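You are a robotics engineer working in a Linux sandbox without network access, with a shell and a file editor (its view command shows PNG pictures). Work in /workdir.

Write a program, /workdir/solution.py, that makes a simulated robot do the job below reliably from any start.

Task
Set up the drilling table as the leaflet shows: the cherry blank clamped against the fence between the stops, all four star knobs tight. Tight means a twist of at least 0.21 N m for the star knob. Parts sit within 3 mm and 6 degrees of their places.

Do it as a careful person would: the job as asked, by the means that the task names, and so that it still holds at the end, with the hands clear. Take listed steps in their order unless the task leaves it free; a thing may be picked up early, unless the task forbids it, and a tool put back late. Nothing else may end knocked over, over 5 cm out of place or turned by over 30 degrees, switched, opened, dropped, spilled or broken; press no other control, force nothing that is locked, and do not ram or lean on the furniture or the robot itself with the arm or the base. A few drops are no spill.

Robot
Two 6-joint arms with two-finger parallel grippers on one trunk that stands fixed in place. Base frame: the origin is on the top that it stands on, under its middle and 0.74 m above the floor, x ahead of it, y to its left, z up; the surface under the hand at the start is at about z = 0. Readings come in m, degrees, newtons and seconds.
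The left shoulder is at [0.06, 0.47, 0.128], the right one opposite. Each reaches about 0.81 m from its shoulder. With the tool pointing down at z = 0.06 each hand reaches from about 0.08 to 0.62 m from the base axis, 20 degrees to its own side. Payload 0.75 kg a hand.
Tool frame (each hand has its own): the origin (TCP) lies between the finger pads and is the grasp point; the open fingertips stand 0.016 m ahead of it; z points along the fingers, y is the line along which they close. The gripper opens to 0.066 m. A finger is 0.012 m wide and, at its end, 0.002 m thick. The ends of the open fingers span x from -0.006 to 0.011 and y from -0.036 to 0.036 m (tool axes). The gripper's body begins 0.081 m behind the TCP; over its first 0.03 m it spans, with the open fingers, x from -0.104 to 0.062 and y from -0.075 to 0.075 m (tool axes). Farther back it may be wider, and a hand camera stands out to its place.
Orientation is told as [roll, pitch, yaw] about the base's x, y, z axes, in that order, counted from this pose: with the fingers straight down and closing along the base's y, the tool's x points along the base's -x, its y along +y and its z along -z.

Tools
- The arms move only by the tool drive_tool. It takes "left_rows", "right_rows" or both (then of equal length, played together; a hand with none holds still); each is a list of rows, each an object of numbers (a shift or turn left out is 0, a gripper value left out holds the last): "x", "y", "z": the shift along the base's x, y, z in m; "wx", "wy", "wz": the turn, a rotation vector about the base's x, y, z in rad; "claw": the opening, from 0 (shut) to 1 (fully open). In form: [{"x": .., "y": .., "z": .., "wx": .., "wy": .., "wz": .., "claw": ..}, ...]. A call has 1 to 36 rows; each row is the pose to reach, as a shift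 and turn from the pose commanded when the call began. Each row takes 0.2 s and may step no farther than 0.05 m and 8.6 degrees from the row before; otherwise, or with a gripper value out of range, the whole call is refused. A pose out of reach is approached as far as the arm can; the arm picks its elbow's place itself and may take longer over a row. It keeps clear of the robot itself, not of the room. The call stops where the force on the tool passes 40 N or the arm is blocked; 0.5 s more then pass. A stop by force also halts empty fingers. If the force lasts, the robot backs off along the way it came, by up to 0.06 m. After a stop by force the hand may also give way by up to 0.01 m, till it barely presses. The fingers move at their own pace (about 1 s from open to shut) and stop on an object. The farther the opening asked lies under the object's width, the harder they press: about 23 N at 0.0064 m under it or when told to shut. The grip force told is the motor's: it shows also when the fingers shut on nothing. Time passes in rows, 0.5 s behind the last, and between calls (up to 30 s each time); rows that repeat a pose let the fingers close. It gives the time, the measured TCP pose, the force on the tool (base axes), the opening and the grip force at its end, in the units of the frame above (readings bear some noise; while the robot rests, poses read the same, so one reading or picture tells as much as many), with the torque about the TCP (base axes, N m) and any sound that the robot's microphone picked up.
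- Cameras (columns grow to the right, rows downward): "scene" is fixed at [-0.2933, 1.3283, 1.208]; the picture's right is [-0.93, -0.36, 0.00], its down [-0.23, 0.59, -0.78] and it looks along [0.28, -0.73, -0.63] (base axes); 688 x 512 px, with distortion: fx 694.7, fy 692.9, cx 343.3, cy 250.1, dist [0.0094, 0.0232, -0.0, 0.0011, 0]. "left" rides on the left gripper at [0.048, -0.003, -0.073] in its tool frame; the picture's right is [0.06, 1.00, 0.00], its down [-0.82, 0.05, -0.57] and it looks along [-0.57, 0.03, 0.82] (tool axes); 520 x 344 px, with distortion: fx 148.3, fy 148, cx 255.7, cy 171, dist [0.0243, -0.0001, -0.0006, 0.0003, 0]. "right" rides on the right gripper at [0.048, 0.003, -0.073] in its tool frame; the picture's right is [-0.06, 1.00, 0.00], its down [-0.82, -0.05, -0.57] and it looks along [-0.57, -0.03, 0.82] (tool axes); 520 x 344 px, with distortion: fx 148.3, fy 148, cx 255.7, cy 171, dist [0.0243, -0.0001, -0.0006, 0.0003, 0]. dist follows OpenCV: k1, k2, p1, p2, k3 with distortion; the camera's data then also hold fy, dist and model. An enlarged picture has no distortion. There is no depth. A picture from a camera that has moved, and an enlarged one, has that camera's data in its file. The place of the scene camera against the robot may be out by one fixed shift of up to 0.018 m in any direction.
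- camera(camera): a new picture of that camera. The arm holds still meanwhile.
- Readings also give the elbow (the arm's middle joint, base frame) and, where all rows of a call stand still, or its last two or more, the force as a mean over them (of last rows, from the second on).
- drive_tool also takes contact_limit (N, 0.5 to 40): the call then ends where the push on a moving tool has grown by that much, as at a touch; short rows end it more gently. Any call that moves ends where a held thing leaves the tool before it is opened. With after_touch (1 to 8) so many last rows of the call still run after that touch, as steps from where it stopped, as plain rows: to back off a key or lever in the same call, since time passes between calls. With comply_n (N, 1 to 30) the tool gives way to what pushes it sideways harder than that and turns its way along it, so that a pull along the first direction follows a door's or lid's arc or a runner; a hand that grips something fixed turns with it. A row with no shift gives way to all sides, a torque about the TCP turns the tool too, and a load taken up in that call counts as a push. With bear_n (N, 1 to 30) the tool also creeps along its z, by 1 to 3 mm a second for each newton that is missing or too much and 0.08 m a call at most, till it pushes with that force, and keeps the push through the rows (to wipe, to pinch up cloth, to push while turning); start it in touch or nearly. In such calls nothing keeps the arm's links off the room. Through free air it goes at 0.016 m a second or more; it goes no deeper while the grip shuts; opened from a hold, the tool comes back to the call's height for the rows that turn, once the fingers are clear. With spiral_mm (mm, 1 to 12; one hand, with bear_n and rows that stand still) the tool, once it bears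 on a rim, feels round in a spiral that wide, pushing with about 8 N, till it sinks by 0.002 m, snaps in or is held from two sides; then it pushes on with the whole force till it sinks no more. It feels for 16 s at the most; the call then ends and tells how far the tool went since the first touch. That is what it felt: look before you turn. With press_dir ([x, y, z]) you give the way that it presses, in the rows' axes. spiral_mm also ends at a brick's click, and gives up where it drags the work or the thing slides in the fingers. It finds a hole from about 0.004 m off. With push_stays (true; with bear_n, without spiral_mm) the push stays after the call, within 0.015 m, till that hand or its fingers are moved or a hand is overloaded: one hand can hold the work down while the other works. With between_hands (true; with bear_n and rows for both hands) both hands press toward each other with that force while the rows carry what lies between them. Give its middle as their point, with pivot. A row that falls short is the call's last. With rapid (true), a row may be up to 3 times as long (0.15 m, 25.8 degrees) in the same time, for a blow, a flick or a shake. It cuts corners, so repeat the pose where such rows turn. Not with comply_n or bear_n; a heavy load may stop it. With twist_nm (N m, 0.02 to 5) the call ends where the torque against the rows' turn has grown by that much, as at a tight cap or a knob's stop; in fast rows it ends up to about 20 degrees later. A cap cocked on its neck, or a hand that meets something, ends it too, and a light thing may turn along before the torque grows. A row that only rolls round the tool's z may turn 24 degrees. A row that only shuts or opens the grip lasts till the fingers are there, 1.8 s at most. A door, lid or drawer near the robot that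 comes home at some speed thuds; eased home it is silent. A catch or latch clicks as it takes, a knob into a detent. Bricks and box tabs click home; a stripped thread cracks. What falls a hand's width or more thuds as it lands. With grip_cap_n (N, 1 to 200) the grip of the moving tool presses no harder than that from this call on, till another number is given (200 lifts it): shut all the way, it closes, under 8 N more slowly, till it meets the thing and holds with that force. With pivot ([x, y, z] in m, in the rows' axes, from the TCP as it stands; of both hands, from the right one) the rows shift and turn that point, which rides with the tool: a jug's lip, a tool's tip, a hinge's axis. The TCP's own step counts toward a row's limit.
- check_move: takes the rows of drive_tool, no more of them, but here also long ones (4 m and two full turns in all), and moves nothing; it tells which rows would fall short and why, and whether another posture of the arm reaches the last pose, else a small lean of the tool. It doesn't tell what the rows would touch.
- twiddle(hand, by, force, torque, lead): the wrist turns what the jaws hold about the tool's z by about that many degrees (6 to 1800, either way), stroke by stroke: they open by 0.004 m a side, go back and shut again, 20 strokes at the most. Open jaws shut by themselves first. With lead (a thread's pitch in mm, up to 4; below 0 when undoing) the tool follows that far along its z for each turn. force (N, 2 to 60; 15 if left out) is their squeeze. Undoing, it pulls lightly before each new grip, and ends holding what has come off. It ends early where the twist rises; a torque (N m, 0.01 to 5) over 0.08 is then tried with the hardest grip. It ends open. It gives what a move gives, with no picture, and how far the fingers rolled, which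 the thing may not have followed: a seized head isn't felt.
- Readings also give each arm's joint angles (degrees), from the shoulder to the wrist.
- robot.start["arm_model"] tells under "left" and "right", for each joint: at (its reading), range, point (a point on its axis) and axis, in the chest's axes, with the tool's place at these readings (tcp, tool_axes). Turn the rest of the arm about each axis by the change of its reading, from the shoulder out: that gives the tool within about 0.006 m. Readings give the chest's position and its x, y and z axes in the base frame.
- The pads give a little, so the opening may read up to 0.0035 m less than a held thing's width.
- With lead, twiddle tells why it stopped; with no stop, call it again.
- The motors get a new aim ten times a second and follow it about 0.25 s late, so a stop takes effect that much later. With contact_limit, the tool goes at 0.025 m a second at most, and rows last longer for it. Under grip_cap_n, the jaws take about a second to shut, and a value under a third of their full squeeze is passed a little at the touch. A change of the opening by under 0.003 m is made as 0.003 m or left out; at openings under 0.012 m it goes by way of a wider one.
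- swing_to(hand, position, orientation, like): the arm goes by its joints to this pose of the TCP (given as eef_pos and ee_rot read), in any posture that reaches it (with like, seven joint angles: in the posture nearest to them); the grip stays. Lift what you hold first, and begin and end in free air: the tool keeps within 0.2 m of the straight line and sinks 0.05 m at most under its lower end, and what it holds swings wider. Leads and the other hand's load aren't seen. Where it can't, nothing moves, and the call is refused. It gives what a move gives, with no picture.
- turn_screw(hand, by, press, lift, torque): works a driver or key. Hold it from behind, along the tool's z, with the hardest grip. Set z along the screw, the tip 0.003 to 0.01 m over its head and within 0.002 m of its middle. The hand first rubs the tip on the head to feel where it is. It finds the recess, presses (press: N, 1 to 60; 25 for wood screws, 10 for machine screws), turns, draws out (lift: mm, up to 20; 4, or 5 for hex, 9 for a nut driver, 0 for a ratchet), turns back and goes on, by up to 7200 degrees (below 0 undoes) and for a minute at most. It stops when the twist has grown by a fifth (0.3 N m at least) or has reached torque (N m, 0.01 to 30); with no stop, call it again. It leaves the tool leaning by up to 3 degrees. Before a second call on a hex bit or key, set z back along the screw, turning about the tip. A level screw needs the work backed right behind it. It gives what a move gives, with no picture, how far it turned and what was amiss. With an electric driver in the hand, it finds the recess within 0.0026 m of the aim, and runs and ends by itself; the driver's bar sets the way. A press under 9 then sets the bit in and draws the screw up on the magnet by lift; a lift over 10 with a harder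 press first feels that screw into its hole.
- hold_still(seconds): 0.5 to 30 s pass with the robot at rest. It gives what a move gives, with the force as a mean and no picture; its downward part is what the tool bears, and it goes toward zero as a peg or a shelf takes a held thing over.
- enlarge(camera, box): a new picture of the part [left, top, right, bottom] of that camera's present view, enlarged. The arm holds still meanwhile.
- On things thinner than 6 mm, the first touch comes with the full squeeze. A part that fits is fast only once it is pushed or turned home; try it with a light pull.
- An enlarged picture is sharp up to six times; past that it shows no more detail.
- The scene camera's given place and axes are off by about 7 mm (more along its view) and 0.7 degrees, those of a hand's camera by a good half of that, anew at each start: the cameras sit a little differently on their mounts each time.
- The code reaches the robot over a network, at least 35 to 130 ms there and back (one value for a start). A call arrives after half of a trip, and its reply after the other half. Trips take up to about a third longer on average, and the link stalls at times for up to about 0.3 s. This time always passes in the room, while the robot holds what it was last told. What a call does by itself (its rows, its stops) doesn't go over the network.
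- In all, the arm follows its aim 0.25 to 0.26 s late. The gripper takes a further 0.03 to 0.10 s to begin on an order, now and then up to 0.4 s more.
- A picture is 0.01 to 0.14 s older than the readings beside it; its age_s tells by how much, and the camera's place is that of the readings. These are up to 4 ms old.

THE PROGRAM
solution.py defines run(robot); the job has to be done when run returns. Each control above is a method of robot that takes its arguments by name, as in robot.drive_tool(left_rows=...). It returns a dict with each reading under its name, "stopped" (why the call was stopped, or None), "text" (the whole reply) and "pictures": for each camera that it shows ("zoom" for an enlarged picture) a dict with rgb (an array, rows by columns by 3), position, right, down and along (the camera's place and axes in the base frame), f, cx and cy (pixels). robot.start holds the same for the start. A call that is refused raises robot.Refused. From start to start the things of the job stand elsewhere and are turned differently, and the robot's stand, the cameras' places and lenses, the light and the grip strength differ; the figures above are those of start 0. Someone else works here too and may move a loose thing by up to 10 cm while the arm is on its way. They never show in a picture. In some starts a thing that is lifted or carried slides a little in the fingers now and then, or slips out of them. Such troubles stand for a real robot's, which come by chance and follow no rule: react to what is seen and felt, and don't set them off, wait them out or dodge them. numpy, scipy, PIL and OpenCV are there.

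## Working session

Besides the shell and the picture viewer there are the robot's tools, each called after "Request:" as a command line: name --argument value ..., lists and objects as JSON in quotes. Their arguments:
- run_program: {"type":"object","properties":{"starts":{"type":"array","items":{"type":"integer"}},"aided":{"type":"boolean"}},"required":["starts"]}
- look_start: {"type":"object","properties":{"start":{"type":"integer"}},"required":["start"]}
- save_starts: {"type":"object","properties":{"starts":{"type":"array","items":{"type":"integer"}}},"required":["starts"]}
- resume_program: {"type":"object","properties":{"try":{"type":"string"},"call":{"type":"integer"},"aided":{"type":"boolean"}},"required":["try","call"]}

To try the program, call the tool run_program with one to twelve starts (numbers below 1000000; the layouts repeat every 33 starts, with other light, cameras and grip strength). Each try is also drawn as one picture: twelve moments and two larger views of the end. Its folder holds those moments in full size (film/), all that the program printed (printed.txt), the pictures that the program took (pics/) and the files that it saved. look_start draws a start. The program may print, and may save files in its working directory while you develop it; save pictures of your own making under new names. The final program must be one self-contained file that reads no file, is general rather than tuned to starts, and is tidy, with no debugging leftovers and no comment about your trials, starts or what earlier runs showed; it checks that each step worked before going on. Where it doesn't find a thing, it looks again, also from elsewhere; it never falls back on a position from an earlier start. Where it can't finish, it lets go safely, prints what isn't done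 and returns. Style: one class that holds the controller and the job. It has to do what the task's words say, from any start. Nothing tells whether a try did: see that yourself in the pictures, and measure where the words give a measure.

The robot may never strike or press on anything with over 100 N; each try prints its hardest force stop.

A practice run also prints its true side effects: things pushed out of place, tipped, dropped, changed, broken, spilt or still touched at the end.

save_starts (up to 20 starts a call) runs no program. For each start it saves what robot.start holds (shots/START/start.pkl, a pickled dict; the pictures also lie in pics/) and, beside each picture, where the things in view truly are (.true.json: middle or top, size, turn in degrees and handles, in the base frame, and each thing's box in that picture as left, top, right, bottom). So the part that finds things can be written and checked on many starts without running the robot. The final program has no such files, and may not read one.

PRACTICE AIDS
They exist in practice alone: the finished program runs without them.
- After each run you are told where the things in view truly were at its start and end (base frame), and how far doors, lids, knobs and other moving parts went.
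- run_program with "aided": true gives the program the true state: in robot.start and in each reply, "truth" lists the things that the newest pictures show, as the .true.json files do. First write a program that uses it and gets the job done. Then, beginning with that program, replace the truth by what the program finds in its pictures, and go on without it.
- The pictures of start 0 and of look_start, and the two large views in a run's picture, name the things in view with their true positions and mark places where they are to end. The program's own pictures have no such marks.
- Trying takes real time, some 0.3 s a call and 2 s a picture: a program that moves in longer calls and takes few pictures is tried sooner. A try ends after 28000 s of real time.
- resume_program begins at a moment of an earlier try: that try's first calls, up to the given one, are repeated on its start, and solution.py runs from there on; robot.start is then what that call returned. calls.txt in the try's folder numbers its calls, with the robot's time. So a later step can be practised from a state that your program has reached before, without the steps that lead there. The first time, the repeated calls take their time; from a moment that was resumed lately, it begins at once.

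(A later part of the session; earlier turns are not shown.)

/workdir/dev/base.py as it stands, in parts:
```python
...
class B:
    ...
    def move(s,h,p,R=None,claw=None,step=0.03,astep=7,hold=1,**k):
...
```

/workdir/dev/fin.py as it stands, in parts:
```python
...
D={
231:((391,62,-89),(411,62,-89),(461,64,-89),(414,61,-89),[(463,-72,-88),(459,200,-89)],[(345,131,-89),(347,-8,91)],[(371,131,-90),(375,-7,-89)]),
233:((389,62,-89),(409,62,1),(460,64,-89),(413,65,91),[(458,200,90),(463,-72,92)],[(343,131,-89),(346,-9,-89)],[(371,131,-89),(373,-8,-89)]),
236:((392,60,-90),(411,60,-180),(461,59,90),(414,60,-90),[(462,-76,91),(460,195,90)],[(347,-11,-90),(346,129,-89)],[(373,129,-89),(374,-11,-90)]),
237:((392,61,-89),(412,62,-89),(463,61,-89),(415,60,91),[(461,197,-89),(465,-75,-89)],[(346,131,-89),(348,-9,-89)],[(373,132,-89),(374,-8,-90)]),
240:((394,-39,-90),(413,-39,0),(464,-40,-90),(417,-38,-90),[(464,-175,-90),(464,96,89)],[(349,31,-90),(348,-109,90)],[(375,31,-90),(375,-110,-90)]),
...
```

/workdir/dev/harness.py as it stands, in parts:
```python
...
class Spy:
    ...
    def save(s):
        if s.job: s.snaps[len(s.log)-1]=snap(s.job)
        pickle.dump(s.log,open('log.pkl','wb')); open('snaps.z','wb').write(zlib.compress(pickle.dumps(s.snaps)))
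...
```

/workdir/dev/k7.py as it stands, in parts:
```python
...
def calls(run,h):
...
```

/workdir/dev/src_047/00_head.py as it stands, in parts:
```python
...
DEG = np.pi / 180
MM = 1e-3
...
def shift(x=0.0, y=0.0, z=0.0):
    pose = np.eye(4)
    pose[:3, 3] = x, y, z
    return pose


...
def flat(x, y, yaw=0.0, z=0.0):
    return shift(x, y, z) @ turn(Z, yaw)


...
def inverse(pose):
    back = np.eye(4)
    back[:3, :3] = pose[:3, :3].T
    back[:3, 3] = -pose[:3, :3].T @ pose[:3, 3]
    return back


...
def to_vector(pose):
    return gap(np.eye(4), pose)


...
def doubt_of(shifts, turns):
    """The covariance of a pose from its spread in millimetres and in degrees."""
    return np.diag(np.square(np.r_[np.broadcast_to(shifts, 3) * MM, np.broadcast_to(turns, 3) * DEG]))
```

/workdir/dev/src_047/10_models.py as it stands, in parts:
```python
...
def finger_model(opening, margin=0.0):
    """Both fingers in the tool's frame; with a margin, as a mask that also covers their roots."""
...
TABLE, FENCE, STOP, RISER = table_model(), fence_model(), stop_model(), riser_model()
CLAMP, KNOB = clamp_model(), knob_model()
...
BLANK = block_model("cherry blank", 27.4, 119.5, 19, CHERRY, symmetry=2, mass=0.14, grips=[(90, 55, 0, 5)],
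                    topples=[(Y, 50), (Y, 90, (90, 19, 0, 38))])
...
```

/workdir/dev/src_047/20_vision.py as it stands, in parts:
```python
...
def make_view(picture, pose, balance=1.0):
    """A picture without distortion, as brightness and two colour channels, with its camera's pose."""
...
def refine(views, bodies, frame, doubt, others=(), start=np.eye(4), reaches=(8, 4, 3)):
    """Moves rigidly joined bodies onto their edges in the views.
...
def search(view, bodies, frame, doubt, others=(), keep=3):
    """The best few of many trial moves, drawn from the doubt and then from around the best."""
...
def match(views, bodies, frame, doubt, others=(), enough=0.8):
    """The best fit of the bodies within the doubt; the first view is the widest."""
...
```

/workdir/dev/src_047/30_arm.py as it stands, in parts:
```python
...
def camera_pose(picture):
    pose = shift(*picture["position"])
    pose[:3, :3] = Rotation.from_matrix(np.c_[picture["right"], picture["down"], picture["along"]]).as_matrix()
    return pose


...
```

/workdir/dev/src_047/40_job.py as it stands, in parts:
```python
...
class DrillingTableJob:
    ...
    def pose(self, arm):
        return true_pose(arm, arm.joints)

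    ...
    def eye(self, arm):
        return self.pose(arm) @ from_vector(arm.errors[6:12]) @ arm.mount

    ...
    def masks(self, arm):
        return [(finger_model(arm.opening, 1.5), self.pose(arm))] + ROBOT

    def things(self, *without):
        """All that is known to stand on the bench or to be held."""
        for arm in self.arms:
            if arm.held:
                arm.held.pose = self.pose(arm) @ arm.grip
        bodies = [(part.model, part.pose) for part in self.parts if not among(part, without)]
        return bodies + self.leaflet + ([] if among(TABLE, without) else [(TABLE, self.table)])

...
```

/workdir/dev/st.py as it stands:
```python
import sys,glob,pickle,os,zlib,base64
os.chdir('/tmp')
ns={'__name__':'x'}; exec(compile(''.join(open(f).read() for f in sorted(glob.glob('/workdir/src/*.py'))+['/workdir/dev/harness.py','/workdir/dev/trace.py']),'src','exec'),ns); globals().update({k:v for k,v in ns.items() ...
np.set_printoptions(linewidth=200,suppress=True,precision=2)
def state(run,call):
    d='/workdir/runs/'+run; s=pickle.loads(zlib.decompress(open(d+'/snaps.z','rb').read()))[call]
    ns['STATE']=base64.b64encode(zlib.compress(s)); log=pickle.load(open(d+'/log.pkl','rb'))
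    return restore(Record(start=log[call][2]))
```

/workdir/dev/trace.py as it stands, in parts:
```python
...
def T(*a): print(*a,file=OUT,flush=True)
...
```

```bash
cd /workdir && cat > dev/fb.py <<'E'
import sys,glob,json,os
sys.path.insert(0,'/workdir/dev')
from st import *
from PIL import Image
from multiprocessing import Pool
exec(open('/workdir/dev/fin.py').read().split('exec(open')[0])
if os.path.exists('/workdir/dev/fin_more.py'): exec(open('/workdir/dev/fin_more.py').read())
def load(f):
    p=json.load(open(f)); p['rgb']=np.array(Image.open(f[:-4]+'png').convert('RGB')); return p
def one(d):
    n=int(d.split('start')[-1]); t=D[n][0]; T=flat(t[0]*MM,t[1]*MM,(t[2]+90)*DEG)
    at=lambda x,y,z:T@shift(x*MM,y*MM,z*MM)
    fence=[(FENCE,at(70,0,30))]; blank=[(BLANK,at(22.6,0,30))]
    rest=[(STOP,at(70,y,30)) for y in (-135.5,135.5)]+[(RISER,at(-45,y,25)) for y in (-70,70)]+[(CLAMP,at(-45,y,49)) for y in (-70,70)]+[(KNOB,at(x,y,z)) for y in (-70,70) for x,z in ((70,75),(-45,65))]
    fs=sorted(glob.glob(d+'/pics/*.json'),key=lambda f:int(os.path.basename(f).split('_')[0]))
    z=[i for i,f in enumerate(fs) if 'zoom' in f][-1]
    w,c=load(fs[z-1]),load(fs[z]); P=camera_pose(w)
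    views=[make_view(w,P),make_view(c,P)]
    start0=json.load(open(d+'/pics/000_%s.json'%fs[z-1].split('_')[-1][:-5]))
    side=1 if 'left' in fs[z-1] else -1
    mount=np.eye(4); mount[:3,3]=(0.048,-0.003*side,-0.073); r=np.array([0.06*side,1,0]);dn=np.array([-0.82,0.05*side,-0.57]);al=np.array([-0.57,0.03*side,0.82]); mount[:3,:3]=Rotation.from_matrix(np.c_[r,dn,al]).as_matrix()
    fit=match(views,[(TABLE,T)]+fence+blank+rest[:6],P,doubt_of(12,4),rest[6:],1.0)
    for v in views: v.pose=inverse(fit.move)@P; v.masks=[(finger_model(0.066,3),v.pose@inverse(mount))]
    ft=refine(views,[(TABLE,T)],views[0].pose,doubt_of(3,1),fence+blank+rest)
    for v in views: v.pose=inverse(ft.move)@v.pose
    out='%d all %.2f table %.2f'%(n,fit.share,ft.share)
    for name,b,o in (('fence',fence,blank+rest),('blank',blank,fence+rest),('stop-',rest[:1],fence+blank+rest[1:]),('stop+',rest[1:2],fence+blank+rest[:1]+rest[2:])):
        f=match(views,b,b[0][1],doubt_of((3,3,0.1),(0.05,0.05,1.5)),o+[(TABLE,T)])
        e=to_vector(inverse(b[0][1])@f.move@b[0][1]); out+=' | %s %.2f %+.1f %+.1f'%(name,f.share,e[0]/MM,e[1]/MM)
    return out
with Pool(5) as p:
    for o in p.map(one,sorted(sum((glob.glob('/workdir/runs/%s_*'%a) for a in sys.argv[1:]),[]))): print(o)
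E
timeout 500 python3 dev/fb.py 048
for d in runs/04[67]_*; do printf "%s " $(basename $d); grep -a "examine.*blank" $d/trace.txt | tail -1 | awk '{printf "%s %s %s  ", $7,$8,$12}'; grep -a -c " push \|^push " $d/trace.txt; done
```

```text
231 all 0.55 table 0.96 | fence 0.97 +0.3 -0.0 | blank 0.83 +0.2 -1.4 | stop- 0.88 +0.4 -0.8 | stop+ 0.86 +1.6 +1.5
233 all 0.53 table 0.93 | fence 0.90 +0.6 +0.0 | blank 0.77 +0.7 +2.4 | stop- 0.74 +1.8 -0.9 | stop+ 0.74 +1.5 +1.8
236 all 0.64 table 0.92 | fence 0.93 -0.6 -0.0 | blank 0.80 -0.6 +1.1 | stop- 0.85 -0.2 -0.8 | stop+ 0.76 +0.3 +0.8
237 all 0.59 table 0.92 | fence 0.83 +0.9 +0.0 | blank 0.80 +0.7 -0.6 | stop- 0.86 +2.2 -3.2 | stop+ 0.84 +1.2 +0.8
240 all 0.64 table 0.83 | fence 0.91 +0.6 +0.0 | blank 0.71 +0.6 +1.7 | stop- 0.86 +0.9 -1.9 | stop+ 0.92 +1.2 +0.4
241 all 0.62 table 0.96 | fence 0.91 +0.2 -0.0 | blank 0.79 -0.1 +0.2 | stop- 0.89 -0.2 -1.2 | stop+ 0.87 +1.7 +0.5
242 all 0.57 table 0.89 | fence 0.94 +0.8 -1.7 | blank 0.79 +0.8 -0.8 | stop- 0.90 +1.5 -2.0 | stop+ 0.61 +1.8 -0.3
248 all 0.66 table 0.96 | fence 0.95 +0.5 +0.0 | blank 0.83 +0.3 -2.1 | stop- 0.90 +2.0 -1.7 | stop+ 0.85 -0.1 +0.8
250 all 0.62 table 0.92 | fence 0.91 +0.6 +0.0 | blank 0.70 +0.9 +1.8 | stop- 0.85 +1.3 -0.3 | stop+ 0.72 +1.7 +1.2
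251 all 0.65 table 0.97 | fence 0.95 +0.8 -0.0 | blank 0.85 +0.2 -0.4 | stop- 0.88 +1.4 -0.3 | stop+ 0.85 +1.2 +1.5
046_start196 22.7 1.0 179.9  1
046_start199 22.6 1.1 179.8  1
046_start201 23.3 -0.9 -179.9  1
046_start202 23.1 -1.1 -179.8  1
046_start205 23.3 -1.7 -179.9  4
046_start211 23.5 0.9 0.0  1
046_start214 22.4 -0.1 -180.0  3
046_start224 23.9 -3.3 0.0  4
046_start229 23.4 -1.7 179.9  1
046_start230 22.4 -1.5 179.7  1
047_start206 23.3 1.7 179.8  3
047_start210 23.4 -1.1 179.9  2
047_start212 22.9 -1.2 179.9  1
047_start213 22.0 1.5 -180.0  1
047_start216 22.2 -0.8 179.7  1
047_start220 22.2 -0.4 179.8  1
047_start221 23.3 -1.2 179.9  2
047_start222 22.5 1.9 179.8  1
047_start223 23.6 -1.0 179.8  2
047_start226 22.3 0.8 179.9  1
```

```bash
cd /workdir && grep -a -n -E "blank|push|slide_home|lies_home|INSTALLED (stop|maple)|examine.*fence" runs/046_start224/trace.txt | grep -a -v " m [0-9]" | cut -c1-150; for d in 046_start205 047_start206 046_start214; do echo $d; grep -a -E "examine.*blank|push|slide_home|INSTALLED (stop|maple)|examine.*fence" runs/$d/trace.txt | cut -c1-120; done
```

```text
5:survey 45-81 ['fence', 'blank', 'block', 'block', 'arm', 'arm', 'insert', 'riser', 'riser', 'knob', 'knob', 'knob', 'knob']
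94:   examine 150-151 True maple fence 0.95 -158.9 9.2 0.3 0.0 -1.1 3.2
137:  examine 185-186 True maple fence 0.77 70.1 0.9 30.0 -0.0 0.8 0.1
139:install 147-186 INSTALLED maple fence 70.1 0.9 30.0 -0.0 0.8 0.1
144:   survey 191-240 ['blank', 'block', 'block', 'arm', 'arm', 'riser', 'riser', 'knob', 'knob', 'knob', 'knob']
504:examine 588-589 True maple fence 0.79 70.6 0.2 30.0 0.0 -0.0 0.1
582:install 590-655 INSTALLED stop block 70.8 -135.2 29.9 -0.5 0.4 -0.1
630:install 656-694 INSTALLED stop block 70.9 135.3 29.8 -0.2 0.3 0.1
632: plan 695-696 cherry blank cost 10.4 left at [284.0, 230.0, 22.0] slant 1 via ([240.0, 56.0, 0.0], 0)
634:   examine 698-699 True cherry blank 0.93 -120.1 264.1 0.4 0.2 -0.0 91.1
660:  examine 721-722 True cherry blank 0.93 -164.1 91.1 0.5 -0.3 -0.0 179.9
664: plan 723-725 cherry blank cost 3.8 right at [241.0, 58.0, 22.0] slant 6 via None
666:   examine 727-728 True cherry blank 0.93 -163.7 89.4 -0.1 0.4 -0.2 -179.9
693:  examine 748-749 True cherry blank 0.89 -3.8 -1.1 30.1 -0.2 -0.1 -0.0
695:install 695-749 INSTALLED cherry blank -3.8 -1.1 30.1 -0.2 -0.1 -0.0
708: push 750-761 True
709: examine 762-763 True cherry blank 0.82 7.9 0.6 29.8 -0.1 -0.9 0.5
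710: lies_home 764-763 False
720: push 764-772 True
721: examine 773-774 True cherry blank 0.80 11.0 0.5 29.7 0.2 -1.0 1.3
722: lies_home 775-774 False
732: push 775-783 True
733: examine 784-785 True cherry blank 0.90 11.6 -1.5 29.2 -0.0 -0.3 1.4
748: push 786-799 True
749: examine 800-801 True cherry blank 0.71 23.4 0.5 29.5 -0.2 -0.7 -0.1
750: lies_home 802-801 True
751: lies_home 802-801 True
752:slide_home 750-801 None
969: examine 978-979 True cherry blank 0.82 24.1 -3.8 28.4 0.0 -1.2 0.1
971:lies_home 980-979 True
1205: examine 1226-1227 True cherry blank 0.81 23.9 -3.3 28.2 0.2 -0.8 0.0
1207:lies_home 1228-1227 True
046_start205
   examine 142-143 True maple fence 0.95 -156.3 27.5 -0.5 -3.9 -0.1 176.0
  examine 176-177 True maple fence 0.80 70.5 1.2 29.9 -0.0 -0.1 -0.1
install 139-177 INSTALLED maple fence 70.5 1.2 29.9 -0.0 -0.1 -0.1
examine 434-435 True maple fence 0.87 70.5 0.0 30.0 -0.0 -0.0 -0.1
install 436-471 INSTALLED stop block 70.2 -134.6 30.7 0.5 0.4 -0.2
install 472-507 INSTALLED stop block 70.9 135.4 30.0 -0.3 0.1 179.8
   examine 512-513 True cherry blank 0.94 -90.9 268.0 0.1 0.3 -0.2 103.0
  examine 534-535 True cherry blank 0.95 -4.2 1.8 29.8 0.0 -0.4 179.8
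 push 536-549 True
 examine 550-551 True cherry blank 0.77 9.5 3.6 29.4 1.5 -0.1 -179.0
 push 552-561 True
 examine 562-563 True cherry blank 0.85 15.2 2.7 29.5 1.4 -0.2 -176.5
 push 564-572 True
 examine 573-574 True cherry blank 0.70 13.9 -3.2 28.9 0.8 0.1 -176.9
 push 575-586 True
 examine 587-588 True cherry blank 0.84 23.4 -3.1 29.3 1.5 0.7 -179.7
slide_home 536-588 None
 examine 740-741 True cherry blank 0.92 23.4 -1.6 29.1 0.5 0.7 -179.9
 examine 988-989 True cherry blank 0.92 23.3 -1.7 29.2 0.1 0.6 -179.9
047_start206
   examine 116-117 True maple fence 0.96 -153.2 13.4 -0.2 -1.7 0.1 178.1
  examine 146-147 True maple fence 0.88 70.6 0.1 29.7 0.1 0.3 -0.1
install 113-147 INSTALLED maple fence 70.6 0.1 29.7 0.1 0.3 -0.1
examine 497-498 True maple fence 0.71 70.7 0.2 30.0 0.0 0.0 -0.2
install 499-560 INSTALLED stop block 70.3 -135.4 29.9 -0.3 0.3 -0.4
install 561-598 INSTALLED stop block 71.0 135.9 30.2 -0.1 0.3 -0.2
   examine 602-603 True cherry blank 0.95 84.2 230.4 0.1 0.4 -0.6 91.7
  examine 625-626 True cherry blank 0.93 -3.9 0.5 29.9 0.1 0.0 179.8
 push 627-641 True
 examine 642-643 True cherry blank 0.86 13.2 -2.2 29.6 -0.8 -0.1 177.4
 push 644-652 True
 examine 653-654 True cherry blank 0.80 13.6 3.0 28.7 -0.8 -0.7 177.1
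 push 655-668 True
 examine 669-670 True cherry blank 0.78 23.6 0.9 29.5 0.6 0.4 -179.9
slide_home 627-670 None
 examine 875-876 True cherry blank 0.86 23.3 1.6 29.5 -0.1 0.3 179.8
 examine 1120-1121 True cherry blank 0.86 23.3 1.7 29.4 0.1 0.4 179.8
046_start214
   examine 119-120 True maple fence 0.95 -186.7 -35.9 -0.2 -1.2 0.0 177.8
  examine 151-152 True maple fence 0.81 69.8 -0.6 30.1 -0.3 -0.0 180.0
install 116-152 INSTALLED maple fence 69.8 -0.6 30.1 -0.3 -0.0 180.0
examine 530-531 True maple fence 0.89 69.7 -0.4 30.0 0.0 -0.0 0.2
install 532-573 INSTALLED stop block 70.3 -136.1 30.0 -0.4 0.3 0.3
install 574-616 INSTALLED stop block 69.1 134.7 30.2 -0.0 0.3 0.2
   examine 620-621 True cherry blank 0.94 -44.7 261.3 0.7 0.1 -0.2 90.4
  examine 641-642 True cherry blank 0.92 -3.9 0.6 29.8 0.1 0.1 -179.8
 push 643-666 True
 examine 667-668 True cherry blank 0.77 22.6 -2.8 29.6 0.6 0.1 -179.8
 push 669-676 True
 examine 677-678 True cherry blank 0.86 22.2 0.6 28.7 0.1 0.5 -179.9
 push 679-687 True
 examine 688-689 True cherry blank 0.73 22.6 -1.2 29.5 0.8 0.4 -179.8
slide_home 643-689 None
 examine 897-898 True cherry blank 0.84 22.4 -0.0 29.5 0.1 -0.5 -180.0
 examine 1165-1166 True cherry blank 0.85 22.4 -0.1 29.5 0.2 -0.5 -180.0
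```

```bash
cd /workdir && cat > dev/fb2.py <<'E'
import sys,glob,json,os,re
sys.path.insert(0,'/workdir/dev')
from st import *
from PIL import Image
from multiprocessing import Pool
def load(f):
    p=json.load(open(f)); p['rgb']=np.array(Image.open(f[:-4]+'png').convert('RGB')); return p
def meas(d,call):
    job=state(os.path.basename(d),call); arm=job.busy
    w=load(glob.glob(d+'/pics/%03d_*.json'%(call))[0]) if False else None
    fs={int(os.path.basename(f).split('_')[0]):f for f in glob.glob(d+'/pics/*.json')}
    z=min(k for k in fs if k>=call and 'zoom' in fs[k]); w,c=load(fs[z-1]),load(fs[z])
    P=job.eye(arm); views=[make_view(w,P,arm.balance),make_view(c,P,arm.balance)]
    for v in views: v.masks=job.masks(arm)
    T=job.table; blank=[p for p in job.parts if p.model is BLANK][0]
    ft=refine(views,[(TABLE,T)],views[0].pose,doubt_of(3,1),job.things(TABLE))
    for v in views: v.pose=inverse(ft.move)@v.pose
    b=T@shift(22.6*MM,0,30*MM)
    f=match(views,[(BLANK,b)],b,doubt_of((3,3,0.1),(0.05,0.05,1.5)),job.things(blank))
    e=to_vector(inverse(b)@f.move@b); o=to_vector(inverse(b)@blank.pose)
    return '%.2f %+.1f %+.1f (prog %+.1f)'%(f.share,e[0]/MM,e[1]/MM,o[1]/MM)
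def one(d):
    try:
        L=[l for l in open(d+'/trace.txt',errors='ignore') if re.search('examine .*True cherry',l)]
        return os.path.basename(d)+'  '+' | '.join(meas(d,int(re.search(r'examine \d+-(\d+)',l).group(1))) for l in L[-3:])
    except Exception as e: return d+' '+repr(e)
with Pool(6) as p:
    for o in p.map(one,sorted(sum((glob.glob('/workdir/runs/%s_*'%a) for a in sys.argv[1:]),[]))): print(o)
E
nproc; timeout 550 python3 dev/fb2.py 033 034 038 041 046 047
```

```text
2
033_start75  0.03 +4.1 -0.0 (prog +3.1) | 0.02 -0.3 +0.0 (prog +2.6) | 0.07 +1.8 +1.0 (prog +2.8)
033_start84  0.05 +1.0 +3.2 (prog -0.3) | 0.03 +1.6 -0.0 (prog +0.4) | 0.08 -3.9 -0.0 (prog +0.6)
033_start88  0.05 +1.6 -1.3 (prog +0.4) | 0.04 -1.1 +0.3 (prog +0.5) | 0.03 -0.4 -0.2 (prog +0.8)
033_start89  0.05 +4.9 +0.7 (prog +0.5) | 0.03 -2.2 -0.0 (prog +1.1) | 0.07 -3.5 +0.2 (prog +1.3)
033_start90  0.16 +6.1 +1.3 (prog -1.6) | 0.08 +0.2 -1.1 (prog -1.6) | 0.07 -0.6 -1.3 (prog -1.6)
033_start91  0.04 -1.1 +0.0 (prog -0.8) | 0.03 +2.2 -0.1 (prog -0.8) | 0.05 -0.7 -0.0 (prog -0.6)
033_start92  0.03 +3.9 -0.6 (prog -0.8) | 0.02 +3.9 +0.1 (prog -1.0) | 0.03 +0.7 -0.1 (prog -1.1)
033_start94  0.05 -2.6 -0.6 (prog +0.4) | 0.04 -0.2 -1.6 (prog +0.5) | 0.04 +0.0 +0.2 (prog +0.6)
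033_start95  0.03 +4.8 -0.1 (prog -0.0) | 0.02 +1.6 -0.1 (prog +0.8) | 0.05 -0.4 +0.0 (prog +0.7)
033_start98  0.04 -0.9 +0.1 (prog -3.2) | 0.03 +2.6 +0.0 (prog -2.1) | 0.05 +2.2 -0.0 (prog -1.6)
034_start100  0.05 +2.4 +0.0 (prog -0.5) | 0.02 -0.7 +1.4 (prog +0.1) | 0.06 +0.3 +0.0 (prog +0.2)
034_start102  0.03 +1.7 -0.1 (prog -1.5) | 0.03 +0.5 +0.0 (prog -1.2) | 0.04 -0.7 -0.0 (prog -1.3)
034_start104  0.09 +0.2 +0.0 (prog -0.7) | 0.03 +1.4 +2.8 (prog -0.3) | 0.04 +0.5 -0.2 (prog -0.5)
034_start109  0.04 -0.2 -1.0 (prog +2.3) | 0.02 -1.8 +0.2 (prog +1.8) | 0.06 -5.6 +0.0 (prog +2.0)
034_start110  0.18 +5.0 -1.2 (prog -1.1) | 0.03 +0.9 -0.0 (prog -1.1) | 0.05 -0.9 +0.3 (prog -1.0)
034_start112  0.07 +1.1 +0.4 (prog +1.5) | 0.02 -0.3 +0.0 (prog +1.3) | 0.05 -1.1 +0.0 (prog +1.2)
034_start115  0.05 +0.9 -0.1 (prog -1.2) | 0.06 +4.9 -0.0 (prog -1.3) | 0.03 -0.2 +0.2 (prog -1.2)
034_start118  0.05 -0.8 +1.7 (prog +0.8) | 0.04 -3.9 +0.5 (prog +0.6) | 0.05 +0.7 -0.7 (prog +0.7)
034_start120  0.05 +0.4 -0.1 (prog +1.6) | 0.01 -1.8 +0.0 (prog +1.3) | 0.11 +6.2 +0.1 (prog +1.0)
034_start126  0.03 +1.6 +0.0 (prog +0.9) | 0.01 -1.5 +0.2 (prog +1.6) | 0.04 +2.5 +0.0 (prog +2.0)
038_start132  
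038_start134  0.02 +0.4 +0.2 (prog -2.2) | 0.05 +0.7 +0.1 (prog -1.7) | 0.03 -1.0 -0.1 (prog -1.3)
038_start136  0.04 +0.4 -0.1 (prog -2.2) | 0.08 +1.2 -0.8 (prog -0.9) | 0.05 -0.4 -0.1 (prog -0.9)
038_start138  0.06 +8.4 -0.1 (prog -1.7) | 0.03 +1.3 +0.3 (prog -1.2) | 0.04 -2.9 -0.0 (prog -1.2)
038_start139  0.06 +2.4 -0.1 (prog -0.9) | 0.06 -6.5 -1.1 (prog -2.4) | 0.03 +0.4 +0.0 (prog -2.3)
038_start140  0.04 +6.3 -0.0 (prog -0.8) | 0.04 -2.6 -0.0 (prog -0.9) | 0.06 -3.5 +0.0 (prog -0.8)
038_start144  0.05 +1.6 +0.1 (prog +1.6) | 0.02 -0.4 +0.0 (prog +1.7) | 0.06 -2.8 +0.0 (prog +1.9)
038_start146  0.11 +3.6 -0.2 (prog -1.1) | 0.05 +6.4 +0.0 (prog -0.1) | 0.05 +0.0 +0.2 (prog -0.1)
038_start147  0.06 +3.2 -0.0 (prog -1.3) | 0.04 +4.0 +0.0 (prog -0.7) | 0.04 -1.3 +0.6 (prog -0.6)
038_start149  0.03 +3.0 +0.1 (prog -1.5) | 0.03 +0.0 -0.1 (prog -0.6) | 0.10 -1.8 +0.7 (prog -0.5)
041_start152  0.02 +2.6 +0.1 (prog -0.7) | 0.02 -0.3 -0.4 (prog -0.9) | 0.07 +2.9 -0.1 (prog -0.7)
041_start162  0.03 -2.6 -0.0 (prog +0.3) | 0.02 -4.0 -0.0 (prog +1.5) | 0.07 -0.2 -1.2 (prog +1.8)
041_start163  
041_start165  0.04 -3.0 +0.1 (prog -0.3) | 0.06 +1.8 +0.0 (prog -0.3) | 0.05 -1.3 +0.8 (prog -0.1)
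041_start170  0.05 +0.3 +0.0 (prog +1.9) | 0.05 -3.4 +0.4 (prog +2.2) | 0.07 -3.9 -0.1 (prog +2.3)
041_start175  0.02 +2.3 -0.0 (prog -2.0) | 0.02 -1.7 -0.0 (prog -1.4) | 0.12 -1.7 +0.3 (prog -1.3)
041_start176  0.06 +0.2 +0.7 (prog -3.2) | 0.04 +0.5 -0.0 (prog -0.2) | 0.06 -3.7 +1.1 (prog +0.1)
041_start181  0.06 +6.0 -0.5 (prog -2.6) | 0.03 +2.1 +0.5 (prog +1.0) | 0.04 -0.3 +0.3 (prog +1.1)
041_start182  0.07 -1.0 -0.4 (prog +0.7) | 0.04 +0.5 -0.0 (prog +1.3) | 0.04 +1.1 +0.7 (prog +1.3)
041_start192  0.74 -4.0 +1.6 (prog -0.0) | 0.03 +1.8 +0.1 (prog +0.4) | 0.03 +0.9 +0.0 (prog +0.4)
046_start196  0.03 +1.8 +0.1 (prog +0.7) | 0.03 +0.9 -0.0 (prog +0.9) | 0.06 -2.3 +0.0 (prog +1.0)
046_start199  0.07 +4.0 -0.0 (prog +0.9) | 0.04 +3.5 -0.2 (prog +0.8) | 0.08 -4.0 +0.2 (prog +1.1)
046_start201  0.05 +1.9 -0.1 (prog -2.0) | 0.05 +4.4 -0.1 (prog -1.0) | 0.05 +0.3 +0.0 (prog -0.9)
046_start202  0.04 +2.8 +2.0 (prog -1.4) | 0.04 -1.6 -0.2 (prog -1.4) | 0.04 +1.6 +0.3 (prog -1.1)
046_start205  0.73 -2.6 +2.7 (prog -3.1) | 0.06 -1.0 -0.1 (prog -1.6) | 0.06 +1.4 -0.0 (prog -1.7)
046_start211  0.01 -0.6 -0.0 (prog +1.4) | 0.01 +0.5 +0.0 (prog +0.7) | 0.03 -1.3 +0.0 (prog +0.9)
046_start214  0.00 +0.8 +0.0 (prog -1.2) | 0.02 +0.2 +0.0 (prog -0.0) | 0.03 +0.1 -0.9 (prog -0.1)
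046_start224  0.01 +1.3 +0.0 (prog +0.5) | 0.02 -0.4 -0.0 (prog -3.8) | 0.03 +0.3 +0.2 (prog -3.3)
046_start229  0.08 +2.0 -0.8 (prog -1.7) | 0.07 +5.7 +0.0 (prog -1.9) | 0.09 -4.5 -2.6 (prog -1.7)
046_start230  0.04 +1.0 +0.0 (prog -1.5) | 0.12 +2.4 +0.1 (prog -1.6) | 0.05 -1.6 +0.0 (prog -1.5)
047_start206  0.05 +3.6 -6.2 (prog +0.9) | 0.05 +4.3 -0.0 (prog +1.6) | 0.05 +1.3 -0.8 (prog +1.7)
047_start210  0.03 +0.5 +0.0 (prog -1.9) | 0.03 +2.7 +0.0 (prog -1.5) | 0.05 -0.4 -0.4 (prog -1.1)
047_start212  0.08 +1.3 +0.5 (prog -1.7) | 0.05 -1.9 -0.1 (prog -1.5) | 0.05 +0.4 -0.0 (prog -1.2)
047_start213  0.09 +0.6 +0.1 (prog +1.1) | 0.04 -2.0 +0.0 (prog +1.4) | 0.05 -2.2 -0.9 (prog +1.5)
047_start216  0.08 +3.5 +0.3 (prog -1.1) | 0.02 +2.5 -0.0 (prog -0.9) | 0.07 +0.7 +0.0 (prog -0.8)
047_start220  0.05 +3.1 +0.2 (prog -1.1) | 0.03 +0.3 +0.0 (prog -0.6) | 0.06 -2.1 +0.3 (prog -0.4)
047_start221  0.03 +0.9 +0.0 (prog -1.1) | 0.04 +2.0 -0.2 (prog -1.6) | 0.08 -4.0 +0.5 (prog -1.2)
047_start222  0.06 +2.0 -0.7 (prog +1.3) | 0.02 -0.3 -0.0 (prog +1.8) | 0.06 +0.7 -6.0 (prog +1.9)
047_start223  0.05 +8.3 +0.0 (prog -1.8) | 0.02 +0.4 -0.0 (prog -1.0) | 0.07 -4.1 +1.7 (prog -1.0)
047_start226  0.03 +0.5 -1.6 (prog -0.3) | 0.06 -2.3 -1.4 (prog +0.6) | 0.04 +0.7 -0.0 (prog +0.8)
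```

```bash
cd /workdir && python3 - <<'E'
s=open('dev/fb2.py').read()
s=s.replace("""    z=min(k for k in fs if k>=call and 'zoom' in fs[k]); w,c=load(fs[z-1]),load(fs[z])
""","""    log=pickle.load(open(d+'/log.pkl','rb')); n=sum(l[0]=='enlarge' for l in log[:call+1])
    z=sorted(k for k in fs if 'zoom' in fs[k])[n-1]; w,c=load(fs[z-1]),load(fs[z])
    assert np.allclose(c['position'],log[call][2]['pictures']['zoom']['position'],atol=1e-3)
""").replace("Pool(6)","Pool(2)")
open('dev/fb2.py','w').write(s)
E
timeout 560 python3 dev/fb2.py 033 034 038 041 046 047
```

```text
033_start75  0.76 +0.5 +2.6 (prog +3.1) | 0.85 +0.5 +2.3 (prog +2.6) | 0.85 +0.5 +2.5 (prog +2.8)
033_start84  0.73 -0.7 +0.2 (prog -0.3) | 0.84 -0.9 +0.1 (prog +0.4) | 0.82 -0.9 +0.2 (prog +0.6)
033_start88  0.76 -0.4 +0.2 (prog +0.4) | 0.88 -0.5 +0.3 (prog +0.5) | 0.89 -0.4 +0.6 (prog +0.8)
033_start89  0.90 +0.9 +0.9 (prog +0.5) | 0.93 +0.7 +0.8 (prog +1.1) | 0.93 +0.8 +0.8 (prog +1.3)
033_start90  0.75 +0.1 -1.7 (prog -1.6) | 0.87 +0.1 -1.3 (prog -1.6) | 0.87 +0.1 -1.3 (prog -1.6)
033_start91  0.78 +0.1 -1.0 (prog -0.8) | 0.87 -0.1 -1.2 (prog -0.8) | 0.88 +0.1 -1.0 (prog -0.6)
033_start92  0.73 +0.3 -0.8 (prog -0.8) | 0.84 +0.2 -0.6 (prog -1.0) | 0.84 +0.1 -0.1 (prog -1.1)
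033_start94  0.75 +0.9 +0.1 (prog +0.4) | 0.84 +0.7 +0.3 (prog +0.5) | 0.86 +0.7 +0.4 (prog +0.6)
033_start95  0.78 -0.6 +0.4 (prog -0.0) | 0.84 -0.6 +0.6 (prog +0.8) | 0.88 -0.6 +0.4 (prog +0.7)
033_start98  0.75 +0.7 -2.5 (prog -3.2) | 0.87 +0.5 -2.6 (prog -2.1) | 0.87 +0.6 -2.4 (prog -1.6)
034_start100  0.70 +0.9 -0.6 (prog -0.5) | 0.86 +0.8 -0.3 (prog +0.1) | 0.86 +0.8 -0.4 (prog +0.2)
034_start102  0.73 +0.7 -1.9 (prog -1.5) | 0.86 +0.5 -1.4 (prog -1.2) | 0.87 +0.5 -1.5 (prog -1.3)
034_start104  0.90 +0.8 -0.7 (prog -0.7) | 0.95 +0.7 -0.6 (prog -0.3) | 0.94 +0.8 -0.4 (prog -0.5)
034_start109  0.86 +0.0 +1.4 (prog +2.3) | 0.88 -0.1 +1.6 (prog +1.8) | 0.88 -0.0 +1.8 (prog +2.0)
034_start110  0.74 +0.8 -1.5 (prog -1.1) | 0.88 +0.6 -1.5 (prog -1.1) | 0.88 +0.6 -1.5 (prog -1.0)
034_start112  0.87 +0.1 +1.2 (prog +1.5) | 0.92 -0.0 +1.6 (prog +1.3) | 0.93 -0.0 +1.3 (prog +1.2)
034_start115  0.78 +0.6 -1.2 (prog -1.2) | 0.88 +0.4 -1.3 (prog -1.3) | 0.89 +0.5 -1.2 (prog -1.2)
034_start118  0.68 -0.4 +0.8 (prog +0.8) | 0.87 -0.5 +0.5 (prog +0.6) | 0.86 -0.5 +0.3 (prog +0.7)
034_start120  0.78 -0.0 +0.8 (prog +1.6) | 0.86 -0.2 +1.1 (prog +1.3) | 0.83 -0.2 +0.8 (prog +1.0)
034_start126  0.74 -0.2 +1.5 (prog +0.9) | 0.82 -0.4 +1.0 (prog +1.6) | 0.80 -0.4 +1.0 (prog +2.0)
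038_start132  
038_start134  0.85 -0.2 -1.9 (prog -2.2) | 0.93 -0.2 -1.6 (prog -1.7) | 0.93 -0.1 -1.5 (prog -1.3)
038_start136  0.81 -0.1 -2.1 (prog -2.2) | 0.89 -0.0 -0.9 (prog -0.9) | 0.89 -0.1 -1.0 (prog -0.9)
038_start138  0.81 +0.5 -1.5 (prog -1.7) | 0.90 +0.4 -1.4 (prog -1.2) | 0.89 +0.4 -1.4 (prog -1.2)
038_start139  0.67 +0.6 -1.5 (prog -0.9) | 0.76 +0.4 -1.4 (prog -2.4) | 0.76 +0.4 -1.0 (prog -2.3)
038_start140  0.73 -0.6 -1.2 (prog -0.8) | 0.84 -0.9 -1.3 (prog -0.9) | 0.83 -0.9 -1.1 (prog -0.8)
038_start144  0.73 -0.5 +1.3 (prog +1.6) | 0.84 -0.8 +1.3 (prog +1.7) | 0.82 -0.8 +1.4 (prog +1.9)
038_start146  0.65 +0.1 -0.7 (prog -1.1) | 0.87 -0.1 -0.4 (prog -0.1) | 0.86 -0.1 -0.4 (prog -0.1)
038_start147  0.82 -1.1 -0.9 (prog -1.3) | 0.92 -1.2 -0.9 (prog -0.7) | 0.92 -1.1 -0.7 (prog -0.6)
038_start149  0.75 -0.1 -0.9 (prog -1.5) | 0.92 -0.1 -0.8 (prog -0.6) | 0.89 -0.2 -0.8 (prog -0.5)
041_start152  0.71 +0.8 -1.1 (prog -0.7) | 0.85 +0.5 -1.2 (prog -0.9) | 0.81 +0.6 -1.0 (prog -0.7)
041_start162  0.64 +0.9 +0.5 (prog +0.3) | 0.79 +0.8 +1.2 (prog +1.5) | 0.80 +0.8 +1.4 (prog +1.8)
041_start163  
041_start165  0.75 +0.4 -0.7 (prog -0.3) | 0.87 +0.3 -0.4 (prog -0.3) | 0.89 +0.3 -0.2 (prog -0.1)
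041_start170  0.71 -0.3 +1.7 (prog +1.9) | 0.81 -0.6 +1.7 (prog +2.2) | 0.77 -0.6 +1.9 (prog +2.3)
041_start175  0.85 +0.9 -0.7 (prog -2.0) | 0.87 +0.8 -0.6 (prog -1.4) | 0.84 +0.8 -0.5 (prog -1.3)
041_start176  0.72 +0.5 -2.6 (prog -3.2) | 0.83 +0.1 -0.5 (prog -0.2) | 0.82 +0.1 -1.0 (prog +0.1)
041_start181  0.74 +0.6 -2.6 (prog -2.6) | 0.87 +0.4 +0.8 (prog +1.0) | 0.86 +0.4 +1.0 (prog +1.1)
041_start182  0.77 +0.0 +1.1 (prog +0.7) | 0.86 -0.2 +1.1 (prog +1.3) | 0.84 -0.1 +1.2 (prog +1.3)
041_start192  0.77 +0.1 -0.2 (prog -0.0) | 0.81 +0.0 -0.1 (prog +0.4) | 0.79 -0.0 -0.2 (prog +0.4)
046_start196  0.80 +0.3 +0.7 (prog +0.7) | 0.86 +0.3 +0.9 (prog +0.9) | 0.86 +0.4 +1.2 (prog +1.0)
046_start199  0.73 -0.1 +0.5 (prog +0.9) | 0.86 -0.2 +0.6 (prog +0.8) | 0.86 -0.1 +0.9 (prog +1.1)
046_start201  0.73 +0.7 -1.7 (prog -2.0) | 0.88 +0.6 -1.2 (prog -1.0) | 0.89 +0.5 -1.2 (prog -0.9)
046_start202  0.77 +0.5 -1.5 (prog -1.4) | 0.91 +0.3 -1.6 (prog -1.4) | 0.90 +0.4 -1.4 (prog -1.1)
046_start205  0.68 +0.5 -1.4 (prog -3.1) | 0.87 +0.5 -1.3 (prog -1.6) | 0.84 +0.5 -1.2 (prog -1.7)
046_start211  0.80 +0.6 +1.4 (prog +1.4) | 0.86 +0.6 +1.2 (prog +0.7) | 0.83 +0.6 +1.2 (prog +0.9)
046_start214  0.73 -0.2 -0.7 (prog -1.2) | 0.85 -0.3 -0.3 (prog -0.0) | 0.87 -0.2 -0.3 (prog -0.1)
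046_start224  0.68 +0.5 -0.0 (prog +0.5) | 0.79 +0.3 -0.0 (prog -3.8) | 0.81 +0.4 +0.1 (prog -3.3)
046_start229  0.78 +0.7 -2.1 (prog -1.7) | 0.88 +0.5 -2.1 (prog -1.9) | 0.88 +0.6 -1.9 (prog -1.7)
046_start230  0.76 -0.2 -1.7 (prog -1.5) | 0.91 -0.3 -1.9 (prog -1.6) | 0.90 -0.2 -1.7 (prog -1.5)
047_start206  0.77 +0.8 +1.3 (prog +0.9) | 0.86 +0.6 +1.3 (prog +1.6) | 0.86 +0.7 +1.3 (prog +1.7)
047_start210  0.77 +0.6 -1.9 (prog -1.9) | 0.88 +0.3 -2.0 (prog -1.5) | 0.88 +0.4 -1.8 (prog -1.1)
047_start212  0.77 +0.4 -1.9 (prog -1.7) | 0.87 +0.1 -2.0 (prog -1.5) | 0.85 +0.3 -1.8 (prog -1.2)
047_start213  0.85 -0.5 +1.2 (prog +1.1) | 0.89 -0.7 +1.1 (prog +1.4) | 0.88 -0.7 +1.1 (prog +1.5)
047_start216  0.76 -0.3 -1.0 (prog -1.1) | 0.88 -0.5 -1.2 (prog -0.9) | 0.85 -0.5 -1.0 (prog -0.8)
047_start220  0.76 -0.6 -0.9 (prog -1.1) | 0.90 -0.9 -1.0 (prog -0.6) | 0.88 -0.9 -0.8 (prog -0.4)
047_start221  0.90 -0.1 -1.1 (prog -1.1) | 0.76 +1.0 -1.6 (prog -1.6) | 0.92 +0.9 -1.3 (prog -1.2)
047_start222  0.72 -0.2 +1.5 (prog +1.3) | 0.86 -0.4 +1.5 (prog +1.8) | 0.83 -0.3 +1.6 (prog +1.9)
047_start223  0.64 +0.9 -1.6 (prog -1.8) | 0.80 +0.7 -1.3 (prog -1.0) | 0.80 +0.7 -1.4 (prog -1.0)
047_start226  0.72 -0.5 +0.1 (prog -0.3) | 0.85 -0.8 +0.1 (prog +0.6) | 0.83 -0.7 +0.5 (prog +0.8)
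```

```bash
cd /workdir && cat > dev/sw.py <<'E'
import glob,os,sys
from PIL import Image,ImageDraw
rows=[]
for d in sorted(glob.glob('/workdir/runs/%s_*'%sys.argv[1])):
    L=[l.split() for l in open(d+'/calls.txt')]
    pics=[f for f in sorted(glob.glob(d+'/pics/*.png'),key=lambda f:int(os.path.basename(f).split('_')[0])) if not os.path.basename(f).startswith('000')]
    shots=[l for l in L if l[3] in('camera','enlarge')]
    assert len(shots)==len(pics),(d,len(shots),len(pics))
    c=0;first=None
    for i,l in enumerate(shots):
        if l[3]=='camera':
            if c==0:first=i
            c+=1
        else:
            if c>=12 and float(shots[first][1])>150:
                wide=[j for j in range(first+1) if shots[j][3]=='camera'][-5:]
                rows.append([(d[-3:]+' %ss'%shots[j][1],pics[j]) for j in wide])
            c=0
W,H=312,206
im=Image.new('RGB',(5*W,len(rows)*H))
for r,row in enumerate(rows):
    for c,(t,f) in enumerate(row):
        im.paste(Image.open(f).convert('RGB').resize((W,H)),(c*W,r*H)); ImageDraw.Draw(im).text((c*W+3,r*H+3),t,fill='yellow')
im.save('/workdir/v/sweeps_%s.png'%sys.argv[1])
E
python3 dev/sw.py 048
```

```text
(no output)
```

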